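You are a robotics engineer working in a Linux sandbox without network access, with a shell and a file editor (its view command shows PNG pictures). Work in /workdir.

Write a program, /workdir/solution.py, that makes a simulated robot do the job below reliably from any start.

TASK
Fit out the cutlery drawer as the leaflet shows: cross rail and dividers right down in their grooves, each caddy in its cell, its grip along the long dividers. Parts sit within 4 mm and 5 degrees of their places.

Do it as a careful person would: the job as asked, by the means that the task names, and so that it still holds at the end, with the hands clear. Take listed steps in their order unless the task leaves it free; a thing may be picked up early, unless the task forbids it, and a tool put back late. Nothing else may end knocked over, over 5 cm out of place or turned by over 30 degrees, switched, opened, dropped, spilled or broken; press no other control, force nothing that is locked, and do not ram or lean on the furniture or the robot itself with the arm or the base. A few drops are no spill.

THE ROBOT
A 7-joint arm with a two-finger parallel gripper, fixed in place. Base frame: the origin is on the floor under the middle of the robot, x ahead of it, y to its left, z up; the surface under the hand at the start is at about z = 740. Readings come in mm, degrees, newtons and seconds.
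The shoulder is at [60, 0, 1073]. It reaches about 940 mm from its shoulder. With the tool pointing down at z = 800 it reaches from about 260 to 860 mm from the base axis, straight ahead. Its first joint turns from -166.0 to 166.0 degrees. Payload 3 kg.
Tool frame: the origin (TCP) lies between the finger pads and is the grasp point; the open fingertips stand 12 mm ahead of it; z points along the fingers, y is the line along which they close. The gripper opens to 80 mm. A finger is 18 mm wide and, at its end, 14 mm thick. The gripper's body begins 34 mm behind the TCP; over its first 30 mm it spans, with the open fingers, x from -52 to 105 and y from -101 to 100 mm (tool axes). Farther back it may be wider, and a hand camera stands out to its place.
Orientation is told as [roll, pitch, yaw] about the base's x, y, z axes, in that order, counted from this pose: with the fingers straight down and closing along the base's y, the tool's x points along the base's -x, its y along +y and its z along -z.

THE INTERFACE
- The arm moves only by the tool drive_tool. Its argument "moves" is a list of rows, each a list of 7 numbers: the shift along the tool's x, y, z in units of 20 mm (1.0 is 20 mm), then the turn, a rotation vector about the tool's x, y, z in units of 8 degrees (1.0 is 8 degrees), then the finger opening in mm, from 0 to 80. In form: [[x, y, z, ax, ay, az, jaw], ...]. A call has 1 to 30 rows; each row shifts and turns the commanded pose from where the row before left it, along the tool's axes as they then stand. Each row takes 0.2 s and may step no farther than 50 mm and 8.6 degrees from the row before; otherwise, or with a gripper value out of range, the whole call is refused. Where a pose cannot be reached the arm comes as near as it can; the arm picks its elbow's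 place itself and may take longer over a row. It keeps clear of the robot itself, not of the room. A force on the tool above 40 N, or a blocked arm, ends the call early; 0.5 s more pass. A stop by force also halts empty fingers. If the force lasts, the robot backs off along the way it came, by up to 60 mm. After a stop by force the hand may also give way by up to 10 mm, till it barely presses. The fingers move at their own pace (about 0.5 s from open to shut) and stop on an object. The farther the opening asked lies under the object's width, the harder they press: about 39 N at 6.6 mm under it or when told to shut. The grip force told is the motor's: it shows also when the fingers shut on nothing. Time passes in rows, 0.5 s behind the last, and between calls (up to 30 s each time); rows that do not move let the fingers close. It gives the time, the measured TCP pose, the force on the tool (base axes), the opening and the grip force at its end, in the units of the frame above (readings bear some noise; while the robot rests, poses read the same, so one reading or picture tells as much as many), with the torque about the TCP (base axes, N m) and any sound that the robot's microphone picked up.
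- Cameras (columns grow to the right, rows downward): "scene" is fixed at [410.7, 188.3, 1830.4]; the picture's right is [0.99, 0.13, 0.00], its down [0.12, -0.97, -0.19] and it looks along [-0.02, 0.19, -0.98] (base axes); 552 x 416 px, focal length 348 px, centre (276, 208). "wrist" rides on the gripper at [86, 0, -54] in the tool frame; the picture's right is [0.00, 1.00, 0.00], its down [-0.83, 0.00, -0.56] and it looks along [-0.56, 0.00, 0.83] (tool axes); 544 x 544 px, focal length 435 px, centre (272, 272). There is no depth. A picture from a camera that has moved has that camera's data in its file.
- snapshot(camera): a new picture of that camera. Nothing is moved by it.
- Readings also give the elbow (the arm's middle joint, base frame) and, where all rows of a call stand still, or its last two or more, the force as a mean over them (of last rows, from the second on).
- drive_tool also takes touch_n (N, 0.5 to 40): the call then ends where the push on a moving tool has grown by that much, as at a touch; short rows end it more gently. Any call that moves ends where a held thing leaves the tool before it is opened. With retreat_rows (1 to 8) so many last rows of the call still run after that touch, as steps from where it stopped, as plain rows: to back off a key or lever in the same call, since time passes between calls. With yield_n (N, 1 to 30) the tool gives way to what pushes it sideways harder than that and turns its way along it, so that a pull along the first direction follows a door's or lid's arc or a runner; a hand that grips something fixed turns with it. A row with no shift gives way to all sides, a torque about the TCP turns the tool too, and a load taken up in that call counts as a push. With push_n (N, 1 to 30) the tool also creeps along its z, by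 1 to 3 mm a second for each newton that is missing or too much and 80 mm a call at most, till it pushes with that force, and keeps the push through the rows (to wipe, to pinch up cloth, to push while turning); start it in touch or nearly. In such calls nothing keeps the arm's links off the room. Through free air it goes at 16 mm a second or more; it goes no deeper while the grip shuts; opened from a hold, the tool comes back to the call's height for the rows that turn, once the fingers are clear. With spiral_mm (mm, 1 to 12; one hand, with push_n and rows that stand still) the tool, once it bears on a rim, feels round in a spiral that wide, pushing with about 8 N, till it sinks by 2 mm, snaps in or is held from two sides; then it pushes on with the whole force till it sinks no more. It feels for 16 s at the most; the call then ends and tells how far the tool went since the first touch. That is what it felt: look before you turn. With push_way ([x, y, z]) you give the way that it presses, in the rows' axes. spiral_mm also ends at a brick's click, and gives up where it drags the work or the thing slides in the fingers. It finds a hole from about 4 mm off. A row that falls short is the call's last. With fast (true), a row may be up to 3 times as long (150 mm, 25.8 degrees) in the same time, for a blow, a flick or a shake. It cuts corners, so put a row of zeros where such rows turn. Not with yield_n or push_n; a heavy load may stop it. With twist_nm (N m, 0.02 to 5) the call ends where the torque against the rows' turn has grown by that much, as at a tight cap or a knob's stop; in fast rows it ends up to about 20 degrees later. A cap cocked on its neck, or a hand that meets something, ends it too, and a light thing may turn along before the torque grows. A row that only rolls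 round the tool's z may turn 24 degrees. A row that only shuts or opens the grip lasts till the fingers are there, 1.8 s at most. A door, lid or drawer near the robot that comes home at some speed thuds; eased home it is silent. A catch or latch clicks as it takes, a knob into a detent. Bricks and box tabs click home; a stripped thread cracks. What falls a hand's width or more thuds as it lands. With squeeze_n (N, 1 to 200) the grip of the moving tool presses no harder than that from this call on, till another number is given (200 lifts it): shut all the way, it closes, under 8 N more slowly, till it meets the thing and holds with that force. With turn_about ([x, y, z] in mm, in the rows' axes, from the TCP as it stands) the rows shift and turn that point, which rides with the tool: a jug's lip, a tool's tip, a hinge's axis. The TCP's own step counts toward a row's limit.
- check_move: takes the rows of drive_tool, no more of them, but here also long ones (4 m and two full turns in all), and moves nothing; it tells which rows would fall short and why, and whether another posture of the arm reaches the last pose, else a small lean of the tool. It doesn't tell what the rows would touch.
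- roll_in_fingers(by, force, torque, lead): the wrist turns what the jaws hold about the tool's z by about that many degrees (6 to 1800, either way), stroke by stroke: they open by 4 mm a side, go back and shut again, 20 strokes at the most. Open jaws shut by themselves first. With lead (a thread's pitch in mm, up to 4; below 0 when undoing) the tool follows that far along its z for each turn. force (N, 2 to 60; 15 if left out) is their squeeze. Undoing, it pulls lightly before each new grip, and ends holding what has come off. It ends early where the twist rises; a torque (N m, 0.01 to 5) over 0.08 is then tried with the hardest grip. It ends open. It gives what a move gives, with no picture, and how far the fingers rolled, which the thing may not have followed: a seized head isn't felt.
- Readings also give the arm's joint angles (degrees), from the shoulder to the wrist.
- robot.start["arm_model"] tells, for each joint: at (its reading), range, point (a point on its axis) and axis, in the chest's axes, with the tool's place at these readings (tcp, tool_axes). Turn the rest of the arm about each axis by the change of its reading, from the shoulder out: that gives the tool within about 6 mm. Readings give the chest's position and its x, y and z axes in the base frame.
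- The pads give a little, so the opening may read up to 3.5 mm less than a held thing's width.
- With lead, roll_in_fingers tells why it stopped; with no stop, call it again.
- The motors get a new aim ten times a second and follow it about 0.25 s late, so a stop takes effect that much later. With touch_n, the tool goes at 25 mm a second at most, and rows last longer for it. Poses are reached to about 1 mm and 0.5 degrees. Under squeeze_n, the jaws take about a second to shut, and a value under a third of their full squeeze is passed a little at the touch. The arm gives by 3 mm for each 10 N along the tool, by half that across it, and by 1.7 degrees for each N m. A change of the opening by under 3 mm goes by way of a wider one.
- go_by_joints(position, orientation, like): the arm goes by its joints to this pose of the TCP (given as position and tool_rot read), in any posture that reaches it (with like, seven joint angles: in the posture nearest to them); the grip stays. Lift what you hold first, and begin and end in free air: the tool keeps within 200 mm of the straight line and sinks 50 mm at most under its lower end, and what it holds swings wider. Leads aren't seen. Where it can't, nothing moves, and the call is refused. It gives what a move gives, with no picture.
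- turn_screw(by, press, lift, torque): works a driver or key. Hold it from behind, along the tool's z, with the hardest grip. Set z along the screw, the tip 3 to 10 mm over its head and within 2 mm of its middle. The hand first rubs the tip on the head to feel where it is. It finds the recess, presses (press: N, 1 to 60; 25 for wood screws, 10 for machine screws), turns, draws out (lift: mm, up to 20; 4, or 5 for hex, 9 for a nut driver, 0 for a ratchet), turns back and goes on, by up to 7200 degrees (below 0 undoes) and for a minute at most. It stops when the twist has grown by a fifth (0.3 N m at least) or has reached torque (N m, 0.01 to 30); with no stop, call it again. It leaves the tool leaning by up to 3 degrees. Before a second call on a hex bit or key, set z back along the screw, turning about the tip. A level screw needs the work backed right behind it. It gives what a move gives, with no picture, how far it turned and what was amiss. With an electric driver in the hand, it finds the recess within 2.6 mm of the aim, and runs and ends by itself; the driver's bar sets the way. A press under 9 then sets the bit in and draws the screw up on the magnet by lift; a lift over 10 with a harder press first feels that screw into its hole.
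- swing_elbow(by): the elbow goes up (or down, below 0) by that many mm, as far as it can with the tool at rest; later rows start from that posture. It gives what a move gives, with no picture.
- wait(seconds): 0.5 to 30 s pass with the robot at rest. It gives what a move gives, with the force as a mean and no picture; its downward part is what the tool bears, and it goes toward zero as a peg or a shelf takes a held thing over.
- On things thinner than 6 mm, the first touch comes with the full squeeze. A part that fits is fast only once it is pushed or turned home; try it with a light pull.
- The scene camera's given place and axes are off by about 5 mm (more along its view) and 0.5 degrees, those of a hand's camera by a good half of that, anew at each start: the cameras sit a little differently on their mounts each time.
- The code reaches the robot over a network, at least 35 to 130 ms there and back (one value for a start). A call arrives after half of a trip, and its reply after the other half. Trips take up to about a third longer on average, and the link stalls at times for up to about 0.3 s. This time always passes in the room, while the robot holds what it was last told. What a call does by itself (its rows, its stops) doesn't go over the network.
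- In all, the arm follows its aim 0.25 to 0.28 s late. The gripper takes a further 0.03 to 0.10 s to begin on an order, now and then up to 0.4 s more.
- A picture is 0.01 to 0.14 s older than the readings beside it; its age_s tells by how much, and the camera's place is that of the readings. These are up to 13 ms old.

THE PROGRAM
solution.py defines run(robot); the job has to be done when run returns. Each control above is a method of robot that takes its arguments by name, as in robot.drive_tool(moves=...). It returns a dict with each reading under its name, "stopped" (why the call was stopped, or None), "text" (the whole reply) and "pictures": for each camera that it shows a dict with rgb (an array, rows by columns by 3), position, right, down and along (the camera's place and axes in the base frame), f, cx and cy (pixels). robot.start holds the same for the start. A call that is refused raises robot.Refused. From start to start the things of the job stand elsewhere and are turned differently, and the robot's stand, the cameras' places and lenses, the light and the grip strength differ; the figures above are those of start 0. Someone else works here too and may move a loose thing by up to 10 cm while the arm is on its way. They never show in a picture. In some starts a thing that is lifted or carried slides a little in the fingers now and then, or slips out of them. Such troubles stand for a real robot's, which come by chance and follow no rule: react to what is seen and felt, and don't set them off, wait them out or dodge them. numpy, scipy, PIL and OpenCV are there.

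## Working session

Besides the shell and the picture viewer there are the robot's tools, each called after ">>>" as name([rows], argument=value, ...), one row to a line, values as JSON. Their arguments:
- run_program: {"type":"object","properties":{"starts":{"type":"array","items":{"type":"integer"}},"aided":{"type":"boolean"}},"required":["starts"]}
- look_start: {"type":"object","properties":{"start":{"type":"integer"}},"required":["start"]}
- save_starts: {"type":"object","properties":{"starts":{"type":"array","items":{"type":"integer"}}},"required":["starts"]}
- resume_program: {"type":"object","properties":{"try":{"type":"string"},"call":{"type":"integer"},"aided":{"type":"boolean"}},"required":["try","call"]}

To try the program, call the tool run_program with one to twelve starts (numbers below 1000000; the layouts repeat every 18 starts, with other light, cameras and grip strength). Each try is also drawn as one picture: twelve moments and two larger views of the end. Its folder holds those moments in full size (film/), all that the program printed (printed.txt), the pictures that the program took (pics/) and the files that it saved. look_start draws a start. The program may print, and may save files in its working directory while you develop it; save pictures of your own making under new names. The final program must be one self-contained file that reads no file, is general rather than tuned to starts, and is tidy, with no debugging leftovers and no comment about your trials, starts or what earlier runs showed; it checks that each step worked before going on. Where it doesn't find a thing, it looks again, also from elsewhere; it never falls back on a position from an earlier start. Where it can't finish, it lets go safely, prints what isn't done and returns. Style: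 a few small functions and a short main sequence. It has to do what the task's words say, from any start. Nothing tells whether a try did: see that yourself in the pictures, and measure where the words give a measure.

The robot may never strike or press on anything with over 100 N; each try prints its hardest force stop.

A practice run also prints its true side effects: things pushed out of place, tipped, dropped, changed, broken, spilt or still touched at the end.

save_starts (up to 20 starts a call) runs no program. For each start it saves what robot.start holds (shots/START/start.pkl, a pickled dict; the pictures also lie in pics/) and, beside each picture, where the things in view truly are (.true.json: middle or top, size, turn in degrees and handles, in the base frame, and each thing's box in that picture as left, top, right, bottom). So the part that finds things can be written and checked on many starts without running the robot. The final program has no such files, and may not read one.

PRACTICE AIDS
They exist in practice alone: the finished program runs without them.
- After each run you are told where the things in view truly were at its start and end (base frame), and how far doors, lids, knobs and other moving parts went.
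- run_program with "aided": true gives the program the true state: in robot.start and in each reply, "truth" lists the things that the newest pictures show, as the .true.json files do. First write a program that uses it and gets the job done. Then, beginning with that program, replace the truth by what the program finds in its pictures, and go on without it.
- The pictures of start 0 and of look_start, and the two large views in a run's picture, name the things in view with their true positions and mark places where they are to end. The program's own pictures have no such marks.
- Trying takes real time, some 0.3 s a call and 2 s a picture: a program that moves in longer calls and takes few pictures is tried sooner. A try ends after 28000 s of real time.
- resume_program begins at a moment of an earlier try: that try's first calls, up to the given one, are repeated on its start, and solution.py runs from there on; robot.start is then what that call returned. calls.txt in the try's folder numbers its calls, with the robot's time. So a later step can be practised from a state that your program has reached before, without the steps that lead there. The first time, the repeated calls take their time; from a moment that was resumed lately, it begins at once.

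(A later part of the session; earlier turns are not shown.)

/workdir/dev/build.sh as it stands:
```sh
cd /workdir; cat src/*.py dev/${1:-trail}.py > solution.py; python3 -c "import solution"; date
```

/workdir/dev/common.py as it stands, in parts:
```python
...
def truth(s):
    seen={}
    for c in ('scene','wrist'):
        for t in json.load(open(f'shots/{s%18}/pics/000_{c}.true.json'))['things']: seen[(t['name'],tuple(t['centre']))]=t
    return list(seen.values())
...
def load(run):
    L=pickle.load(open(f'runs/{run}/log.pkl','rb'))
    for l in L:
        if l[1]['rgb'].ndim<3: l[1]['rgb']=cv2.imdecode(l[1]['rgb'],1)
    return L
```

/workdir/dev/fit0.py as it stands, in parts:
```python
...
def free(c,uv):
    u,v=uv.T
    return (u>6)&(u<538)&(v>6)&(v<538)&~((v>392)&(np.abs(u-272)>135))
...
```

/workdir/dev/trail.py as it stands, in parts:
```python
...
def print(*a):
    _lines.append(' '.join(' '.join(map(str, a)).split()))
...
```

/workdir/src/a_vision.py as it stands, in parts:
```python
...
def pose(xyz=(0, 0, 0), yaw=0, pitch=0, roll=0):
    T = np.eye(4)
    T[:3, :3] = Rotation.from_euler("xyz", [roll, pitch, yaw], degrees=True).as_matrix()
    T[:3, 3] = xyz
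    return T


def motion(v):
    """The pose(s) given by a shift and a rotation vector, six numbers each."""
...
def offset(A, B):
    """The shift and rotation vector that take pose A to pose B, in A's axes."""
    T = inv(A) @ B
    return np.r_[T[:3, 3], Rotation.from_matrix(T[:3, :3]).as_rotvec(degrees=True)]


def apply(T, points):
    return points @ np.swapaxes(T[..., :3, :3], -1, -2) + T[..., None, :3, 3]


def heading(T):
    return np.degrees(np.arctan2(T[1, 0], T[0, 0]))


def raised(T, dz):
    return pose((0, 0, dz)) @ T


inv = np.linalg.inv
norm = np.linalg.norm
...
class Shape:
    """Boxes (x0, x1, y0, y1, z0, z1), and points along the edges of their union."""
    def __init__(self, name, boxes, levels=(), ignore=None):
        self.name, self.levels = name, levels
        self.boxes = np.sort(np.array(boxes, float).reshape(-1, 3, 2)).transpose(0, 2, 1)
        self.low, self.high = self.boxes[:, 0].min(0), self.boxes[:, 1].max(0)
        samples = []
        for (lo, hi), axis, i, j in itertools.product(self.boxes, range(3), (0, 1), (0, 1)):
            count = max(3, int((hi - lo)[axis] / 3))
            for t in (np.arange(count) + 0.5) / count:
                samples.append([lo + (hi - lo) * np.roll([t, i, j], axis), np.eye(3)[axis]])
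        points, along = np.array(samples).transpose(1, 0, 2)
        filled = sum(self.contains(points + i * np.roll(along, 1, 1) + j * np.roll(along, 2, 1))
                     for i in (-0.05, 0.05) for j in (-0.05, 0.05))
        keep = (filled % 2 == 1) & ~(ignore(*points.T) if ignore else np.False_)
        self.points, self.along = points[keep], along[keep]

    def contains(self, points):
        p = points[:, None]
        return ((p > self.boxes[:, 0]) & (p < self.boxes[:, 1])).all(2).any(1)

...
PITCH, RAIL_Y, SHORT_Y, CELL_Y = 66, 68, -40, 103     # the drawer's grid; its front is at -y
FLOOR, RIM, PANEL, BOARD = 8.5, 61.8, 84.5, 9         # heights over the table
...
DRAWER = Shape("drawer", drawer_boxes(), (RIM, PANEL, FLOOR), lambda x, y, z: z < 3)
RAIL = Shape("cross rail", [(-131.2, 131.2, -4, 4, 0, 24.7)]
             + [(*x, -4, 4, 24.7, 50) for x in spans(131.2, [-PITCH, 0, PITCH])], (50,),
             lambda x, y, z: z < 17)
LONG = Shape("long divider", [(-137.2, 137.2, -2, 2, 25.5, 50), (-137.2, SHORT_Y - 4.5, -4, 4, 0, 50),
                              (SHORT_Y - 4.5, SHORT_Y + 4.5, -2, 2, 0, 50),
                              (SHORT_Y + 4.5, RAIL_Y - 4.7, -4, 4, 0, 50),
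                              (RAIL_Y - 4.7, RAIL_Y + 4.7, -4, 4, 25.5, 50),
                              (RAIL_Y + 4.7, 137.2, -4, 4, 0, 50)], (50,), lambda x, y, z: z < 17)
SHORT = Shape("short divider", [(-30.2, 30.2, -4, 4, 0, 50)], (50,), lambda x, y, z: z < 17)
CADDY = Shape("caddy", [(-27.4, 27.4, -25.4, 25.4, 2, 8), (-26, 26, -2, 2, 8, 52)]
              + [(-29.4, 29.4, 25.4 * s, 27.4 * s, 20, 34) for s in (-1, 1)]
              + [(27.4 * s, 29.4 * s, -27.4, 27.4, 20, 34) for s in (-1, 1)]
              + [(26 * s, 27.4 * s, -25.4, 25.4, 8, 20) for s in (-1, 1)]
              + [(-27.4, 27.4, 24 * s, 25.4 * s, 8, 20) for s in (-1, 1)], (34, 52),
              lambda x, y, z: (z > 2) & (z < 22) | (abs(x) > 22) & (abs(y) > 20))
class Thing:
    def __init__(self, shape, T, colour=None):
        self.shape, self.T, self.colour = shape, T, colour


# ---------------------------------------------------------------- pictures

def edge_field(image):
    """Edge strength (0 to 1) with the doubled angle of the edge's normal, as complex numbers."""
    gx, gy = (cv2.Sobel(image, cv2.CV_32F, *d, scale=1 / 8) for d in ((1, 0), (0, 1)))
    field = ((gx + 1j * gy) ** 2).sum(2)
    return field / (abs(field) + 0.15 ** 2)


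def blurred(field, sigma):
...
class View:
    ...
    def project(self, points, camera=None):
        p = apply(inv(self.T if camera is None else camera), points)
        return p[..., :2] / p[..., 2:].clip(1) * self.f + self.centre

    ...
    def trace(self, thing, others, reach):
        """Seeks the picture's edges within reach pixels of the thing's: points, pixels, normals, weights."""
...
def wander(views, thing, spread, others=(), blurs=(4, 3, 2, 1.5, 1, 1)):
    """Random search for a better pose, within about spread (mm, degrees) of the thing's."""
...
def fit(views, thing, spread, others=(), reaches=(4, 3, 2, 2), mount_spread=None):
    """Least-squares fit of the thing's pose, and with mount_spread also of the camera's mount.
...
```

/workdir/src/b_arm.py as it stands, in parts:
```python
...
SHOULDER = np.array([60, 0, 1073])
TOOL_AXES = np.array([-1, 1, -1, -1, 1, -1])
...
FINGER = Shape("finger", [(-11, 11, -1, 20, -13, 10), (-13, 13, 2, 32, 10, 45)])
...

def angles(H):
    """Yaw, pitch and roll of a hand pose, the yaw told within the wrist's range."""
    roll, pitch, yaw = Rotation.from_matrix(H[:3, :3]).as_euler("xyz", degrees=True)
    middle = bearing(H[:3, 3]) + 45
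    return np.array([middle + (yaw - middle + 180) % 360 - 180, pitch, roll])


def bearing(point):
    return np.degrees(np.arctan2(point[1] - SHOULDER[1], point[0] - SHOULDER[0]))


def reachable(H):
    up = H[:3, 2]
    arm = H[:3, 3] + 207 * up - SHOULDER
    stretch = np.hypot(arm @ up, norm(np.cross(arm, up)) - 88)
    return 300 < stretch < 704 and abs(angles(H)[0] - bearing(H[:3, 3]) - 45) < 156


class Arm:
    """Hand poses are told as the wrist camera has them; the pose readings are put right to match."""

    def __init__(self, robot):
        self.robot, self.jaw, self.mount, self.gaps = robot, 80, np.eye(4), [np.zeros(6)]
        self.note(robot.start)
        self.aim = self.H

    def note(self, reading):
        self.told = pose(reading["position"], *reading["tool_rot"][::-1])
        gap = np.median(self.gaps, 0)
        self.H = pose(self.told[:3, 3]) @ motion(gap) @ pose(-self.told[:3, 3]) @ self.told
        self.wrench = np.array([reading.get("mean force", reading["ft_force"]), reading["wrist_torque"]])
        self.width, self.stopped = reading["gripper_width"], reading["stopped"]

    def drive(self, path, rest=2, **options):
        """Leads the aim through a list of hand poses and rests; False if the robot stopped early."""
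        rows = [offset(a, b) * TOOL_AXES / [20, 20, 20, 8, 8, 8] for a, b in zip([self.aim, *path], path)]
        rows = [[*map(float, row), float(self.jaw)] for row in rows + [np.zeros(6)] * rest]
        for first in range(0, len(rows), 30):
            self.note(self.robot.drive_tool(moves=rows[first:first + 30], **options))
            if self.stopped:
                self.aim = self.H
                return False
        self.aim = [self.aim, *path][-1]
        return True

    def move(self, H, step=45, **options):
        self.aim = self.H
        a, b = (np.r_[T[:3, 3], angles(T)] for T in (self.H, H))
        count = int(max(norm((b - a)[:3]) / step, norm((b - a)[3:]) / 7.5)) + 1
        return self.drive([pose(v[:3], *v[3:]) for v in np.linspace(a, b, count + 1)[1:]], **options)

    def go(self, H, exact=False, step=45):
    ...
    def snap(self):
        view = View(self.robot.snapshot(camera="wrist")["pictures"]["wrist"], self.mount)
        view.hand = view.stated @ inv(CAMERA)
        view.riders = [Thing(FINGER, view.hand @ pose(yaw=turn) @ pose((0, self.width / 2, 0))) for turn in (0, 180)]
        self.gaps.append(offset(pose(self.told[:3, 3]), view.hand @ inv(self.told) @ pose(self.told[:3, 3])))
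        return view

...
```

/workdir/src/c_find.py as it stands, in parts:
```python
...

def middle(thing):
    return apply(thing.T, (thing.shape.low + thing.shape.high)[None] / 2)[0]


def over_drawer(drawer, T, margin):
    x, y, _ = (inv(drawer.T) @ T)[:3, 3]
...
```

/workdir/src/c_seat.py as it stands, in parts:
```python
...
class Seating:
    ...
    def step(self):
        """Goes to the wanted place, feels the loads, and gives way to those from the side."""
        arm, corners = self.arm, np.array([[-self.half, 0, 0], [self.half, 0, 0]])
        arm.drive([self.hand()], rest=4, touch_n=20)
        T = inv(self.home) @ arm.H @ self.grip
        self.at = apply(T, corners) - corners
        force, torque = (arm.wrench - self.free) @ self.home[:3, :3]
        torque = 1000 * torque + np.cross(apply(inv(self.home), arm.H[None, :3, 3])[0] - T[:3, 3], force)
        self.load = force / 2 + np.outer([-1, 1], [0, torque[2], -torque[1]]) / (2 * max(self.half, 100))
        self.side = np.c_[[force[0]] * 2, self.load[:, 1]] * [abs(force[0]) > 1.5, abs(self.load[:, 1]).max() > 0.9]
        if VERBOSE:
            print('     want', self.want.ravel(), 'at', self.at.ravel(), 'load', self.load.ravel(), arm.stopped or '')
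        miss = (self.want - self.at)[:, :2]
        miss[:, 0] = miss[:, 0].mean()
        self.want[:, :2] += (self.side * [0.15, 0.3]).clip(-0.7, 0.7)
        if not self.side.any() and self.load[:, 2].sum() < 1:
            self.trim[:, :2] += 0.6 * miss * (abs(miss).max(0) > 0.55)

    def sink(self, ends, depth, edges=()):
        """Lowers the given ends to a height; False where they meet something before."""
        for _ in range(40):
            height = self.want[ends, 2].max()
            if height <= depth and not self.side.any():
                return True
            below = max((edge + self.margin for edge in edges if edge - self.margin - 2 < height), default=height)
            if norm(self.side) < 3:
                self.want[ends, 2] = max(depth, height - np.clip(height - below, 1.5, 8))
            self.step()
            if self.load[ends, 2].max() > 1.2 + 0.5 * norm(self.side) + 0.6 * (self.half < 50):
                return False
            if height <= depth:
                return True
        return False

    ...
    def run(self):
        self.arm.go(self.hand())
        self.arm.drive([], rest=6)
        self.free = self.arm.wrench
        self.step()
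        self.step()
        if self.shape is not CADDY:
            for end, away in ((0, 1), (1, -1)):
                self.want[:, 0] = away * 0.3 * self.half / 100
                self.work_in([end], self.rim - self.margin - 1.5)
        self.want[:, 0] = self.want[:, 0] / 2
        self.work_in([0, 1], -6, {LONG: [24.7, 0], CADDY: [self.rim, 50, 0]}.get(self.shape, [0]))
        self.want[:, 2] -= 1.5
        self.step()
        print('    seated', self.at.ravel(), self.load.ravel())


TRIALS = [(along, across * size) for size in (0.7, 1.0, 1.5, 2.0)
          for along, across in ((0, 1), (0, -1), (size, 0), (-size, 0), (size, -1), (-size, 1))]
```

View /tmp/a.png

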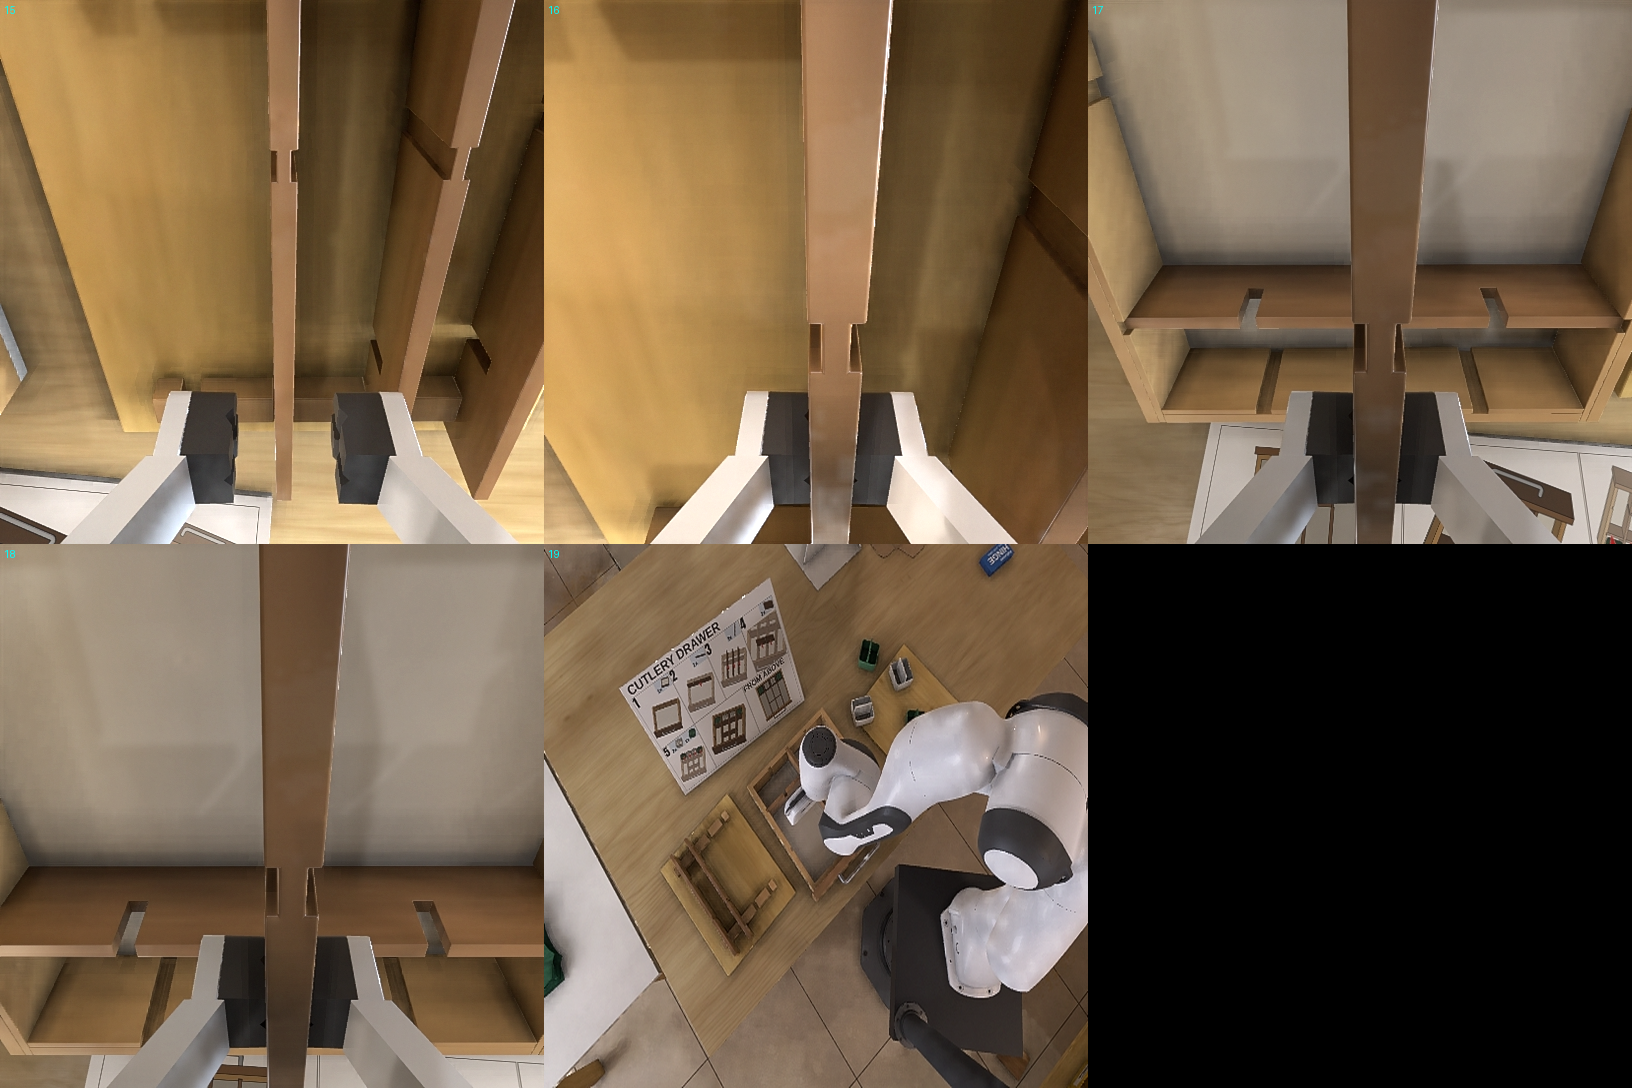

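```bash
cd /workdir; cat > dev/reach.py <<'EOF'
exec(open('dev/common.py').read())
for s in range(18):
    T=truth(s); out=[]
    for t in T:
        c=np.array(t['centre']); r=norm(c[:2]-SHOULDER[:2])
        out.append('%s:%d@%d'%(''.join(w[0] for w in t['name'].split()),r,bearing(c)))
    d=[t for t in T if 'box' in t['name']]
    print(s,' '.join(out), d and {k:v for k,v in d[0].items() if k not in('name','box')} if s<1 else '')
st=pickle.load(open('shots/0/start.pkl','rb'))
print(st.keys()); print(st['arm_model'])
EOF
python3 dev/reach.py; cat runs/015_start7/log.txt | cut -c1-200; grep -v want runs/015_start14/log.txt | tail -22 | cut -c1-250
```

```text
0 cdb:623@49 ncr:685@70 ld:744@81 ld:721@78 ld:702@74 sd:535@22 sd:570@14 gc:696@29 wc:694@16 wc:832@32 gc:861@26 cdpb:648@22 {'centre': [462.0, 476.0, 782.0], 'size': [296.0, 342.0, 85.0], 'yaw': -45.0, 'tilt': 0, 'foot_top_z': [740.0, 825.0]}
1 cdb:673@59 ncr:712@79 ld:804@88 ld:772@85 ld:741@82 sd:519@30 sd:534@21 gc:623@32 wc:677@16 wc:717@32 gc:787@22 cdpb:756@84 
2 cdb:649@50 ncr:685@71 ld:752@82 ld:727@78 ld:705@75 sd:542@23 sd:576@15 gc:637@27 wc:674@19 wc:751@31 gc:757@19 cdpb:715@77 
3 cdb:539@52 ncr:579@76 ld:671@87 ld:639@84 ld:608@80 sd:450@18 sd:491@9 gc:513@24 wc:599@9 wc:657@32 gc:750@19 cdpb:623@82 
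4 cdb:474@59 ncr:553@84 ld:660@94 ld:622@91 ld:586@88 sd:384@18 sd:428@8 gc:495@24 wc:600@8 wc:526@33 gc:630@19 cdpb:496@19 
5 cdb:586@56 ncr:659@77 ld:751@87 ld:718@84 ld:688@81 sd:477@26 sd:508@17 gc:588@33 wc:624@18 wc:746@37 gc:742@22 cdpb:589@25 
6 cdb:486@65 ncr:655@83 ld:750@92 ld:717@89 ld:685@86 sd:366@19 sd:415@10 gc:458@24 wc:589@23 wc:558@38 gc:675@29 cdpb:477@22 
7 cdb:729@58 ncr:779@76 ld:853@85 ld:826@82 ld:801@79 sd:547@34 sd:563@26 gc:643@35 wc:661@25 wc:759@42 gc:737@27 cdpb:656@32 
8 cdb:526@52 ncr:619@74 ld:707@85 ld:675@81 ld:646@78 sd:450@18 sd:491@9 gc:464@26 wc:586@10 wc:668@29 gc:690@15 cdpb:562@19 
9 cdb:555@67 ncr:683@86 ld:788@94 ld:751@91 ld:716@89 sd:419@30 sd:454@21 gc:501@39 wc:561@17 wc:610@38 gc:695@25 cdpb:734@90 
10 cdb:585@60 ncr:711@79 ld:800@89 ld:768@86 ld:738@83 sd:464@32 sd:487@23 gc:565@35 wc:546@16 wc:659@36 gc:684@25 cdpb:575@30 
11 cdb:617@60 ncr:723@79 ld:819@87 ld:786@84 ld:753@82 sd:459@29 sd:494@20 gc:527@36 wc:559@24 wc:655@41 gc:714@29 cdpb:571@29 
12 cdb:536@52 ncr:583@75 ld:670@86 ld:638@82 ld:609@79 sd:440@18 sd:481@9 gc:520@22 wc:563@12 wc:690@31 gc:730@18 cdpb:624@81 
13 cdb:504@63 ncr:611@83 ld:713@92 ld:678@89 ld:644@86 sd:357@28 sd:380@16 gc:462@33 wc:488@22 wc:574@38 gc:745@34 cdpb:468@25 
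14 cdb:638@50 ncr:722@69 ld:787@80 ld:762@76 ld:741@73 sd:523@23 sd:553@15 gc:595@29 wc:676@10 wc:703@32 gc:877@27 cdpb:635@22 
15 cdb:504@52 ncr:538@77 ld:626@89 ld:594@86 ld:564@82 sd:417@10 sd:474@3 gc:511@18 wc:549@10 wc:635@29 gc:670@11 cdpb:578@84 
16 cdb:630@55 ncr:739@73 ld:827@82 ld:795@79 ld:766@76 sd:526@26 sd:558@18 gc:623@30 wc:631@16 wc:722@33 gc:705@22 cdpb:781@78 
17 cdb:661@59 ncr:747@75 ld:835@84 ld:804@81 ld:775@78 sd:507@29 sd:530@20 gc:606@29 wc:664@18 wc:723@37 gc:748@24 cdpb:619@27 
dict_keys(['stopped', 'text', 'time', 'position', 'tool_rot', 'ft_force', 'wrist_torque', 'gripper_width', 'grip_force', 'joint angles', 'elbow', 'chest position', 'chest axes', 'pictures', 'arm_model'])
{'at': [44.48, -17.55, 0.12, 139.51, 0.04, 58.04, 44.55], 'range': [[-164.0, 164.0], [-99.0, 99.0], [-164.0, 164.0], [6.0, 174.0], [-164.0, 164.0], [-33.0, 179.0], [-209.0, 119.0]], 'point': [[60.0, 0.0, 0.0], [60.0, 0.0, 0.0], [-8.0, -66.8, 301.3], [48.0, -11.5, 326.2], [311.2, 247.8, 192.9], [311.2, 247.8, 192.9], [373.9, 309.6, 85.9]], 'axis': [[0.0, 0.0, 1.0], [-0.7007, 0.7135, 0.0], [-0.2151, -0.2113, 0.9535], [-0.7021, 0.7121, -0.0006], [0.6044, 0.5954, -0.5294], [-0.7018, 0.7123, -0.0001], [0.0, -0.0001, -1.0]], 'slides': [False, False, False, False, False, False, False], 'tcp': [373.9, 309.6, -14.1], 'tool_axes': [[-1.0, -0.0004, 0.0], [-0.0004, 1.0, -0.0001], [0.0, -0.0001, -1.0]]}
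#0
#1
drawer [0.76, 0.88]
#2
#3
#4
#5
drawer 0.88436365 [452.5 642.3 741.2] -44.889439986704794 mount [ 2.1 3.3 1.4 0.1 -0.1 0. ]
#6
#7
seek cross rail [('wood', [0.95, 0.73, 0.71], array([239.2, 757.6, 775. ]))]
PART cross rail wood
TROUBLE the cross rail is out of reach
#8
#9
seek cross rail [('wood', [0.85, 0.65, 0.69], array([239.1, 758. , 774.4]))]
PART cross rail wood
TROUBLE the cross rail is out of reach
#10
#11
seek cross rail [('wood', [0.94, 0.68, 0.68], array([239. , 757.8, 774.9]))]
PART cross rail wood
TROUBLE the cross rail is out of reach
#12
#13
seek cross rail [('wood', [0.95, 0.69, 0.72], array([239.3, 757.8, 774.9]))]
PART cross rail wood
TROUBLE the cross rail is out of reach
#14
#60
width 3.5 marks
in hand 0.75 [ 0.5 0.1 -0.2 -0. -0. -0. ]
drawer 0.9 [ 0. -0.3 0. 0. 0. -0. ]
[0, 1] in after 0
seated [-0.3 0.6 -0.5 -0.3 0.5 -0.6] [ 0.9 -0.1 4. 0.9 0.2 3.6]
#61
inspect drawer 0.88 [0.1 0.1 0. 0. 0. 0.1]
caddy 0.61 [ 33.3 103. 7.5] [90.1 0.2 0.1]
PART caddy green
TROUBLE the caddy is out of reach
#62
#63
seek caddy [('green', [0.67, 0.43], array([839.1, 401.1, 767.3]))]
PART caddy green
TROUBLE the caddy is out of reach
#64
#65
seek caddy [('green', [0.68, 0.47], array([839.6, 401.6, 765.5])), ('white', [0.45, 0.56], array([840.1, 532.3, 766.4]))]
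PART caddy green
TROUBLE the caddy is out of reach
#66
```

```bash
cd /workdir; cp -r src src_v1; cat > dev/exp3.py <<'EOF'


def run(robot):
    o = robot.check_move(moves=[[0,0,5,0,0,0,80],[0,0,0,0,5,0,80]])
    print({k: v for k, v in o.items() if k != 'pictures'})
    o = robot.check_move(moves=[[-30,0,5,0,0,0,80],[0,0,0,0,5,0,80],[0,0,0,0,0,30,80]])
    print({k: v for k, v in o.items() if k != 'pictures'})
    o = robot.check_move(moves=[[0,0,0,0,0,30,80]])
    print({k: v for k, v in o.items() if k != 'pictures'})
EOF
sh dev/build.sh exp3; python3 - <<'EOF'
exec(open('dev/common.py').read())
for s in (0,14,2):
    for t in truth(s):
        if 'caddy' in t['name'] and s!=2 or s==2 and 'divider' not in t['name']: print(s,{k:v for k,v in t.items() if k!='box'})
EOF
```

```text
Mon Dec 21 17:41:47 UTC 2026
0 {'name': 'green caddy', 'centre': [669.0, 338.0, 775.0], 'size': [55.0, 59.0, 52.0], 'yaw': 175.0, 'tilt': 0, 'foot_top_z': [749.0, 801.0]}
0 {'name': 'white caddy', 'centre': [726.0, 196.0, 775.0], 'size': [55.0, 59.0, 52.0], 'yaw': 82.0, 'tilt': 0, 'foot_top_z': [749.0, 801.0]}
0 {'name': 'white caddy', 'centre': [760.0, 450.0, 766.0], 'size': [55.0, 59.0, 52.0], 'yaw': -161.0, 'tilt': 0, 'foot_top_z': [740.0, 792.0]}
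0 {'name': 'green caddy', 'centre': [829.0, 388.0, 766.0], 'size': [55.0, 59.0, 52.0], 'yaw': -144.0, 'tilt': 0, 'foot_top_z': [740.0, 792.0]}
14 {'name': 'green caddy', 'centre': [578.0, 293.0, 775.0], 'size': [55.0, 59.0, 52.0], 'yaw': -93.0, 'tilt': 0, 'foot_top_z': [749.0, 801.0]}
14 {'name': 'white caddy', 'centre': [724.0, 129.0, 773.0], 'size': [55.0, 59.0, 52.0], 'yaw': 180.0, 'tilt': 11, 'foot_top_z': [740.0, 806.0]}
14 {'name': 'white caddy', 'centre': [653.0, 378.0, 775.0], 'size': [55.0, 59.0, 52.0], 'yaw': -107.0, 'tilt': 0, 'foot_top_z': [749.0, 801.0]}
14 {'name': 'green caddy', 'centre': [840.0, 401.0, 766.0], 'size': [55.0, 59.0, 52.0], 'yaw': 48.0, 'tilt': 0, 'foot_top_z': [740.0, 792.0]}
2 {'name': 'cutlery drawer box', 'centre': [472.0, 502.0, 782.0], 'size': [296.0, 342.0, 85.0], 'yaw': 131.0, 'tilt': 0, 'foot_top_z': [740.0, 825.0]}
2 {'name': 'notched cross rail', 'centre': [276.0, 651.0, 774.0], 'size': [263.0, 8.0, 50.0], 'yaw': 51.0, 'tilt': 0, 'foot_top_z': [749.0, 799.0]}
2 {'name': 'green caddy', 'centre': [626.0, 293.0, 775.0], 'size': [55.0, 59.0, 52.0], 'yaw': -45.0, 'tilt': 0, 'foot_top_z': [749.0, 801.0]}
2 {'name': 'white caddy', 'centre': [697.0, 223.0, 775.0], 'size': [55.0, 59.0, 52.0], 'yaw': -45.0, 'tilt': 0, 'foot_top_z': [749.0, 801.0]}
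2 {'name': 'white caddy', 'centre': [701.0, 392.0, 775.0], 'size': [55.0, 59.0, 52.0], 'yaw': -140.0, 'tilt': 0, 'foot_top_z': [749.0, 801.0]}
2 {'name': 'green caddy', 'centre': [775.0, 249.0, 775.0], 'size': [55.0, 59.0, 52.0], 'yaw': -135.0, 'tilt': 0, 'foot_top_z': [749.0, 801.0]}
2 {'name': 'cutlery drawer parts board', 'centre': [218.0, 698.0, 752.0], 'size': [250.0, 300.0, 25.0], 'yaw': -39.0, 'tilt': 0, 'foot_top_z': [740.0, 765.0]}
```

>>> run_program(starts=[0], aided=true)

```text
start 0: the program ran to its end; ended at 0 s after 3 calls; force stops 0; side effects: none; picture: runs/016_start0/film.png
truly, at the start (base frame, mm): cutlery drawer box middle [462.0, 476.0, 782.0], turned -45.0 degrees; notched cross rail middle [290.0, 646.0, 774.0], turned 53.0 degrees; long divider middle [170.0, 736.0, 774.0], turned 53.0 degrees; long divider middle [210.0, 706.0, 774.0], turned 53.0 degrees; long divider middle [250.0, 676.0, 774.0], turned 53.0 degrees; short divider middle [555.0, 204.0, 774.0], turned 44.0 degrees; short divider middle [611.0, 146.0, 774.0], turned 44.0 degrees; green caddy middle [669.0, 338.0, 775.0], turned 175.0 degrees; white caddy middle [726.0, 196.0, 775.0], turned 82.0 degrees; white caddy middle [760.0, 450.0, 766.0], turned -161.0 degrees; green caddy middle [829.0, 388.0, 766.0], turned -144.0 degrees; cutlery drawer parts board middle [659.0, 248.0, 752.0], turned -46.0 degrees
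truly, at the end (base frame, mm): cutlery drawer box middle [462.0, 476.0, 782.0], turned -45.0 degrees; notched cross rail middle [290.0, 646.0, 774.0], turned 53.0 degrees; long divider middle [170.0, 736.0, 774.0], turned 53.0 degrees; long divider middle [210.0, 706.0, 774.0], turned 53.0 degrees; long divider middle [250.0, 676.0, 774.0], turned 53.0 degrees; short divider middle [555.0, 204.0, 774.0], turned 44.0 degrees; short divider middle [611.0, 146.0, 774.0], turned 44.0 degrees; green caddy middle [669.0, 338.0, 775.0], turned 175.0 degrees; white caddy middle [726.0, 196.0, 775.0], turned 82.0 degrees; white caddy middle [760.0, 450.0, 766.0], turned -161.0 degrees; green caddy middle [829.0, 388.0, 766.0], turned -144.0 degrees; cutlery drawer parts board middle [659.0, 248.0, 752.0], turned -46.0 degrees
', 'centre': [760.0, 450.0, 766.0], 'size': [55.0, 59.0, 52.0], 'yaw': -161.0, 'tilt': 0, 'foot_top_z': [740.0, 792.0]}, {'name': 'green caddy', 'centre': [829.0, 388.0, 766.0], 'size': [55.0, 59.0, 52.0], 'yaw': -144.0, 'tilt': 0, 'foot_top_z': [740.0, 792.0]}, {'name': 'cutlery drawer parts board', 'centre': [659.0, 248.0, 752.0], 'size': [250.0, 300.0, 25.0], 'yaw': -46.0, 'tilt': 0, 'foot_top_z': [740.0, 765.0]}]}
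{'stopped': None, 'text': "would fall short: row 1 (row 1: the arm would meet the robot's body; short by 0.0 mm and 131.0 degrees; another posture of the arm reaches the last pose)", 'would fall short': "row 1 (row 1: the arm would meet the robot's body; short by 0.0 mm and 131.0 degrees; another posture of the arm reaches the last pose)", 'truth': [{'name': 'cutlery drawer box', 'centre': [462.0, 476.0, 782.0], 'size': [296.0, 342.0, 85.0], 'yaw': -45.0, 'tilt': 0, 'foot_top_z': [740.0, 825.0]}, {'name': 'notched cross rail', 'centre': [290.0, 646.0, 774.0], 'size': [263.0, 8.0, 50.0], 'yaw': 53.0, 'tilt': 0, 'foot_top_z': [749.0, 799.0]}, {'name': 'long divider', 'centre': [170.0, 736.0, 774.0], 'size': [275.0, 8.0, 50.0], 'yaw': 53.0, 'tilt': 0, 'foot_top_z': [749.0, 799.0]}, {'name': 'long divider', 'centre': [210.0, 706.0, 774.0], 'size': [275.0, 8.0, 50.0], 'yaw': 53.0, 'tilt': 0, 'foot_top_z': [749.0, 799.0]}, {'name': 'long divider', 'centre': [250.0, 676.0, 774.0], 'size': [275.0, 8.0, 50.0], 'yaw': 53.0, 'tilt': 0, 'foot_top_z': [749.0, 799.0]}, {'name': 'short divider', 'centre': [555.0, 204.0, 774.0], 'size': [61.0, 8.0, 50.0], 'yaw': 44.0, 'tilt': 0, 'foot_top_z': [749.0, 799.0]}, {'name': 'short divider', 'centre': [611.0, 146.0, 774.0], 'size': [61.0, 8.0, 50.0], 'yaw': 44.0, 'tilt': 0, 'foot_top_z': [749.0, 799.0]}, {'name': 'green caddy', 'centre': [669.0, 338.0, 775.0], 'size': [55.0, 59.0, 52.0], 'yaw': 175.0, 'tilt': 0, 'foot_top_z': [749.0, 801.0]}, {'name': 'white caddy', 'centre': [726.0, 196.0, 775.0], 'size': [55.0, 59.0, 52.0], 'yaw': 82.0, 'tilt': 0, 'foot_top_z': [749.0, 801.0]}, {'name': 'white caddy', 'centre': [760.0, 450.0, 766.0], 'size': [55.0, 59.0, 52.0], 'yaw': -161.0, 'tilt': 0, 'foot_top_z': [740.0, 792.0]}, {'name': 'green caddy',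 'centre': [829.0, 388.0, 766.0], 'size': [55.0, 59.0, 52.0], 'yaw': -144.0, 'tilt': 0, 'foot_top_z': [740.0, 792.0]}, {'name': 'cutlery drawer parts board', 'centre': [659.0, 248.0, 752.0], 'size': [250.0, 300.0, 25.0], 'yaw': -46.0, 'tilt': 0, 'foot_top_z': [740.0, 765.0]}]}
```

```bash
cd /workdir; cut -c1-330 runs/016_start0/printed.txt; python3 - <<'EOF'
exec(open('dev/common.py').read())
ims=[]
for s in range(18):
    st=pickle.load(open(f'shots/{s}/start.pkl','rb'))
    a=np.asarray(st['pictures']['scene']['rgb'],float); ims.append(np.clip(a*115/a.mean(),0,255).astype('uint8'))
M=np.vstack([np.hstack([ims[i] for i in r]) for r in ((2,10,7),(4,14,13))])
Image.fromarray(M).save('/tmp/a.png')
EOF
```

```text
{'stopped': None, 'text': 'every row is in reach', 'every row is in reach': '', 'truth': [{'name': 'cutlery drawer box', 'centre': [462.0, 476.0, 782.0], 'size': [296.0, 342.0, 85.0], 'yaw': -45.0, 'tilt': 0, 'foot_top_z': [740.0, 825.0]}, {'name': 'notched cross rail', 'centre': [290.0, 646.0, 774.0], 'size': [263.0, 8.0, 50.0]
{'stopped': None, 'text': 'would fall short: row 1, 2, 3 (row 1: the arm is stretched; short by 182.0 mm and 0.0 degrees; no clear posture reaches the last pose from here)', 'would fall short': 'row 1, 2, 3 (row 1: the arm is stretched; short by 182.0 mm and 0.0 degrees; no clear posture reaches the last pose from here)', 'truth
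{'stopped': None, 'text': "would fall short: row 1 (row 1: the arm would meet the robot's body; short by 0.0 mm and 131.0 degrees; another posture of the arm reaches the last pose)", 'would fall short': "row 1 (row 1: the arm would meet the robot's body; short by 0.0 mm and 131.0 degrees; another posture of the arm reaches the l
```

View /tmp/a.png

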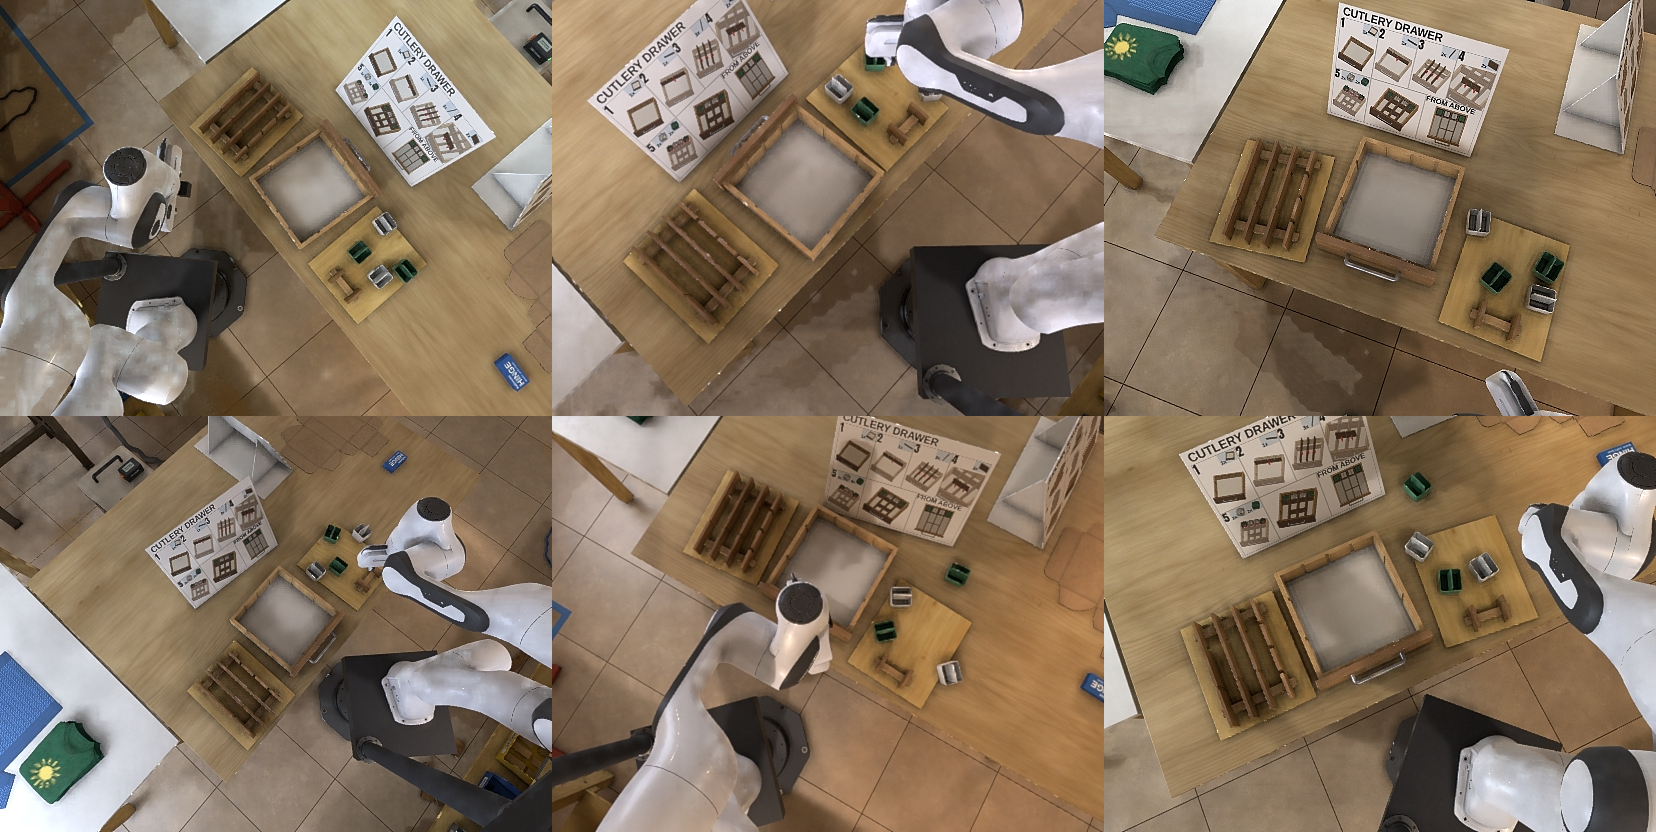

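```bash
cd /workdir; python3 - <<'EOF'
import re
def sub(f,a,b,n=1):
    s=open(f).read(); assert s.count(a)>=1,(f,a); open(f,'w').write(s.replace(a,b) if n==0 else s.replace(a,b,n))
A='src/a_vision.py'
sub(A,'''def raised(T, dz):
    return pose((0, 0, dz)) @ T
''','''def tilt(T):
    return np.degrees(np.arccos(np.clip(T[..., 2, 2], -1, 1)))


def raised(T, dz):
    return pose((0, 0, dz)) @ T
''')
sub(A,'''        self.points, self.along = points[keep], along[keep]
''','''        self.points, self.along = points[keep], along[keep]
        self.centre, self.radius = (self.low + self.high) / 2, norm(self.high - self.low) / 2
        self.whole = Shape(name, boxes, levels) if ignore else self
''')
sub(A,'''        self.shape, self.T, self.colour = shape, T, colour
''','''        self.shape, self.T, self.colour = shape, T, colour

    def middle(self):
        return apply(self.T, self.shape.centre[None])[0]

    def lowest(self):
        return apply(self.T, self.shape.whole.points)[:, 2].min()

    def touches(self, other):
        return norm(self.middle() - other.middle()) < self.shape.radius + other.shape.radius and any(
            a.shape.contains(apply(inv(a.T) @ b.T, b.shape.whole.points)).any() for a, b in ((self, other), (other, self)))
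''')
B='src/b_arm.py'
sub(B,'''def angles(H):
    """Yaw, pitch and roll of a hand pose, the yaw told within the wrist's range."""
    roll, pitch, yaw = Rotation.from_matrix(H[:3, :3]).as_euler("xyz", degrees=True)
    middle = bearing(H[:3, 3]) + 45
    return np.array([middle + (yaw - middle + 180) % 360 - 180, pitch, roll])


def bearing(point):
    return np.degrees(np.arctan2(point[1] - SHOULDER[1], point[0] - SHOULDER[0]))


def reachable(H):
    up = H[:3, 2]
    arm = H[:3, 3] + 207 * up - SHOULDER
    stretch = np.hypot(arm @ up, norm(np.cross(arm, up)) - 88)
    return 300 < stretch < 704 and abs(angles(H)[0] - bearing(H[:3, 3]) - 45) < 156
''','''def bearing(point):
    return np.degrees(np.arctan2(point[1] - SHOULDER[1], point[0] - SHOULDER[0]))


def lean(H):
    """The rotation vector by which a hand pose leans from the upright."""
    return np.degrees(np.array([-H[1, 2], H[0, 2], 0]) / np.sinc(tilt(H) / 180))


def twist(H):
    """How far a hand pose is turned about its own axis from the middle of the wrist's range."""
    return (heading(motion([0, 0, 0, *-lean(H)]) @ H) - bearing(H[:3, 3]) + 135) % 360 - 180


def reachable(H):
    up = H[:3, 2]
    arm = H[:3, 3] + 207 * up - SHOULDER
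    return 240 < np.hypot(arm @ up, norm(np.cross(arm, up)) - 88) < 706 and abs(twist(H)) < 156


def between(A, B, step, turn=8.3):
    """Hand poses on the way from A to B, at most step mm and turn degrees apart."""
    a, b = (np.r_[H[:3, 3], lean(H), twist(H) + bearing(H[:3, 3]) + 45] for H in (A, B))
    count = int(max(norm((b - a)[:3]) / step, (norm((b - a)[3:6]) + abs(b - a)[6]) / turn)) + 1
    return [motion(v[:6]) @ pose(yaw=v[6]) for v in np.linspace(a, b, count + 1)[1:]]


def fingers(H, jaw, shape=FINGER):
    return [Thing(shape, H @ pose(yaw=turn) @ pose((0, jaw / 2, 0))) for turn in (0, 180)]
''')
sub(B,'''    def drive(self, path, rest=2, **options):
        """Leads the aim through a list of hand poses and rests; False if the robot stopped early."""
        rows = [offset(a, b) * TOOL_AXES / [20, 20, 20, 8, 8, 8] for a, b in zip([self.aim, *path], path)]
        rows = [[*map(float, row), float(self.jaw)] for row in rows + [np.zeros(6)] * rest]
''','''    def rows(self, path, rest=0):
        rows = [offset(a, b) * TOOL_AXES / [20, 20, 20, 8, 8, 8] for a, b in zip([self.aim, *path], path)]
        return [[*map(float, row), float(self.jaw)] for row in rows + [np.zeros(6)] * rest]

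    def can_follow(self, poses):
        path = [H for A, B in zip([self.aim, *poses], poses) for H in between(A, B, 400, 40)]
        return "would fall short" not in self.robot.check_move(moves=self.rows(path[:30]))

    def drive(self, path, rest=2, **options):
        """Leads the aim through a list of hand poses and rests; False if the robot stopped early."""
        rows = self.rows(path, rest)
''')
sub(B,'''        a, b = (np.r_[T[:3, 3], angles(T)] for T in (self.H, H))
        count = int(max(norm((b - a)[:3]) / step, norm((b - a)[3:]) / 7.5)) + 1
        return self.drive([pose(v[:3], *v[3:]) for v in np.linspace(a, b, count + 1)[1:]], **options)
''','''        return self.drive(between(self.H, H, step), **options)
''')
sub(B,'''[Thing(FINGER, view.hand @ pose(yaw=turn) @ pose((0, self.width / 2, 0))) for turn in (0, 180)]''','''fingers(view.hand, self.width)''')
S='src/c_seat.py'
sub(S,'''        miss = (self.want - self.at)[:, :2]
''','''        miss = self.want - self.at
''')
sub(S,'''            self.trim[:, :2] += 0.6 * miss * (abs(miss).max(0) > 0.55)''','''            self.trim += 0.6 * miss * (abs(miss).max(0) > [0.55, 0.55, 1])''')
sub(S,'''            if height <= depth and not self.side.any():
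                return True
''','')
sub(S,'''            if self.load[ends, 2].max() > 1.2 + 0.5 * norm(self.side) + 0.6 * (self.half < 50):
                return False
            if height <= depth:
                return True''','''            if self.load[ends, 2].max() > 1 + 0.5 * norm(self.side) + 0.8 * (self.half < 50):
                return False
            if self.at[ends, 2].max() < depth + 1.5:
                return True''')
sub(S,'''                self.want[:, 0] = away * 0.3 * self.half / 100
''','''                self.want[:, 0] = away * self.half / 100
''')
sub(S,'''((0, 1), (1, -1)):''','''((0, 0.7), (1, -0.3)):''')
sub(S,'''for size in (0.7, 1.0, 1.5, 2.0)''','''for size in (0.7, 1.2, 1.8)''')
F='src/c_find.py'
sub(F,'''def middle(thing):
    return apply(thing.T, (thing.shape.low + thing.shape.high)[None] / 2)[0]


''','')
EOF
grep -n "want" runs/015_start1[0-3]/log.txt | awk '{print $0}' | python3 -c "
import sys,re,numpy as np
L=[]
for l in sys.stdin:
    v=[float(x) for x in re.findall(r'-?\d+\.\d*',l.split('want')[1])]
    if len(v)==18: L.append(v)
L=np.array(L); free=L[(L[:,8]>55)&(L[:,11]>55)]
print(len(free), free[:,12:].std(0).round(2), np.percentile(free[:,[14,17]].max(1),[50,95,99,100]))
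mid=L[(L[:,8]<45)&(L[:,8]>5)]; print(np.percentile(mid[:,[14,17]].max(1),[50,80,90,95,99]))
"
```

```text
127 [0.09 0.16 0.17 0.09 0.14 0.14] [0.1 0.3 0.4 0.5]
[0.1   0.3   0.4   0.73  2.672]
```

```bash
cd /workdir; sed -i 's/> 1 + 0.5 \* norm(self.side) + 0.8/> 0.9 + 0.5 * norm(self.side) + 0.9/' src/c_seat.py; rm src/d_job.py
cat > src/d_grips.py <<'EOF'


# ---------------------------------------------------------------- ways to hold a part

HAND = Shape("hand", [(-53, 53, -102, 102, 33, 100), (-107, -53, -32, 32, 33, 90), (-55, 55, -55, 55, 100, 260)])
FINGERTIP = Shape("fingertip", [(-9, 9, 0, 15, -12, 8), (-10, 10, 4, 22, 8, 33)])
LANDMARKS = {RAIL: [-131, -PITCH, 0, PITCH, 131], LONG: [-137, SHORT_Y, 137], SHORT: [-30, 30], CADDY: [-26, 26]}


def clear(H, things):
    return not any(Thing(HAND, H).touches(thing) for thing in things)


def top_grips(shape):
    """Grips from above, fit for putting a part in, with a landmark in view: (cost, the part's pose in the hand)."""
    depth = {SHORT: 6, CADDY: 7}.get(shape, 9)
    for turn, along, pitch in itertools.product((0, 180), range(-100, 101, 4), range(-20, 21, 4)):
        marks = (np.array(LANDMARKS[shape]) - along) * np.cos(np.radians(turn))
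        if abs(along) < shape.high[0] - 27 and abs(marks).min() > 15 and ((-70 < marks) & (marks < -20)).any():
            yield abs(along) / 5 + abs(pitch), inv(pose((along, 0, shape.high[2] - depth), turn, pitch))


def pinches(shape):
    """Where the fingers can close on a part: (a frame with y along their closing, the width there)."""
    if shape is CADDY:
        for at in (-16, 0, 16):
            yield from ((pose((at, 0, 44)), 4), (pose((at, 0, 25)), 55), (pose((0, at, 25), 90), 59))
        return
    for at in np.linspace(-1, 1, 3 if shape is SHORT else 9) * (shape.high[0] - 14):
        yield from ((pose((at, 0, z)), 8) for z in (12, 38))
        yield from ((pose((at, y, 25), roll=90), 50) for y in (-2, 2))
    if shape is SHORT:
        yield from ((pose((0, y, z), 90), 60.5) for y in (-2, 2) for z in (8, 25, 42))


def any_grips(part):
    """All grips on a part as it lies: (cost, the hand's pose, the part's pose in the closed hand, the width)."""
    for (frame, width), turn, pitch, back in itertools.product(pinches(part.shape), (0, 180), range(0, 360, 10), (0, 10)):
        held = frame @ pose(yaw=turn, pitch=pitch) @ pose((0, 0, back))
        for roll in (0, -16, 16, -32, 32) if width < 5 else [0]:
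            H = part.T @ held @ pose(roll=roll)
            if tilt(H) < 95:
                yield tilt(H) + abs(roll) + back + norm(frame[:3, 3] - part.shape.centre) / 3, H, inv(held), width


def upright_stands(shape):
    """Poses in the drawer's frame where a part can stand to be gripped anew: on the front panel."""
    if shape in (RAIL, LONG):
        return [pose((0, -154, PANEL), yaw) for yaw in (0, 180)]
    flips = [np.eye(4), pose((0, 0, 50), roll=180)][:1 if shape is CADDY else 2]
    return [pose((x, -154, PANEL), yaw) @ flip for x in (0, -110, 110) for yaw in range(0, 360, 30) for flip in flips]


def halfway_stands(shape):
    """Where a part can rest between two quarter turns: a long one on end in the drawer, against a side wall."""
    x, y, _ = shape.high
    if shape in (RAIL, LONG):
        return [pose((116.5 * side, -89, FLOOR), pitch=5 * side) @ pose(yaw=yaw, pitch=90 * end) @ pose((-x * end, 0, -25))
                for side in (-1, 1) for yaw in (-90, 90) for end in (-1, 1)]
    return [pose((0, -154, PANEL), yaw) @ pose(yaw=turn, roll=90) @ pose((0, half, -20), turn - yaw)
            for yaw in (0, 180) for turn, half in ((0, y), (90, x)) if shape is CADDY]


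def marks(view, shape, grip):
    """How many pixels the cross edges on a held part's top lie off their places."""
    part = Thing(shape, view.hand @ grip)
    points, uv, normal, weight = view.trace(part, (), 8)
    miss = ((view.project(apply(part.T, points)) - uv) * normal).sum(1)
    return {tuple(point): miss for point, miss, normal, weight in zip(points, miss, normal, weight)
            if abs(normal[1]) > 0.95 and point[2] == shape.high[2] and weight > 0.3}


def in_hand(view, shape, grip):
    """The held part's pose in the hand as a picture shows it."""
    part = Thing(shape, view.hand @ grip)
    wander([view], part, [2, 0.3, 2, 0, 2, 0], blurs=(6, 4, 3, 2))
    quality = fit([view], part, [3, 1, 3, 0, 3, 0], reaches=(8, 5, 4, 3))
    print('  in hand', round(quality, 2), offset(grip, inv(view.hand) @ part.T))
    return inv(view.hand) @ part.T
EOF
python3 - <<'EOF'
exec(open('/workdir/dev/common.py').read())
for T in halfway_stands(CADDY)+halfway_stands(LONG)[:3]:
    sh=CADDY if T[2,3]>80 and T[2,3]<130 and abs(T[0,3])<60 else LONG
    P=apply(T,sh.whole.points); print(P.min(0),P.max(0),T[:3,2])
print(len(HAND.points),len(DRAWER.whole.points))
EOF
```

```text
[ -29.4 -186.    84.5] [  29.4 -136.   139.3] [ 0. -1.  0.]
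[ -18.  -181.4   84.5] [  32.  -126.6  143.3] [ 1. -0.  0.]
[ -29.4 -172.    84.5] [  29.4 -122.   139.3] [0. 1. 0.]
[ -32.  -181.4   84.5] [  18.  -126.6  143.3] [-1.  0.  0.]
[-144.4 -114.     8.2] [-112.5  -64.   282.2] [-0.  1.  0.]
[-144.4 -114.     8.2] [-112.5  -64.   282.2] [ 0. -1.  0.]
[-144.4 -114.     8.2] [-112.5  -64.   282.2] [-0. -1.  0.]
1189 2389
```

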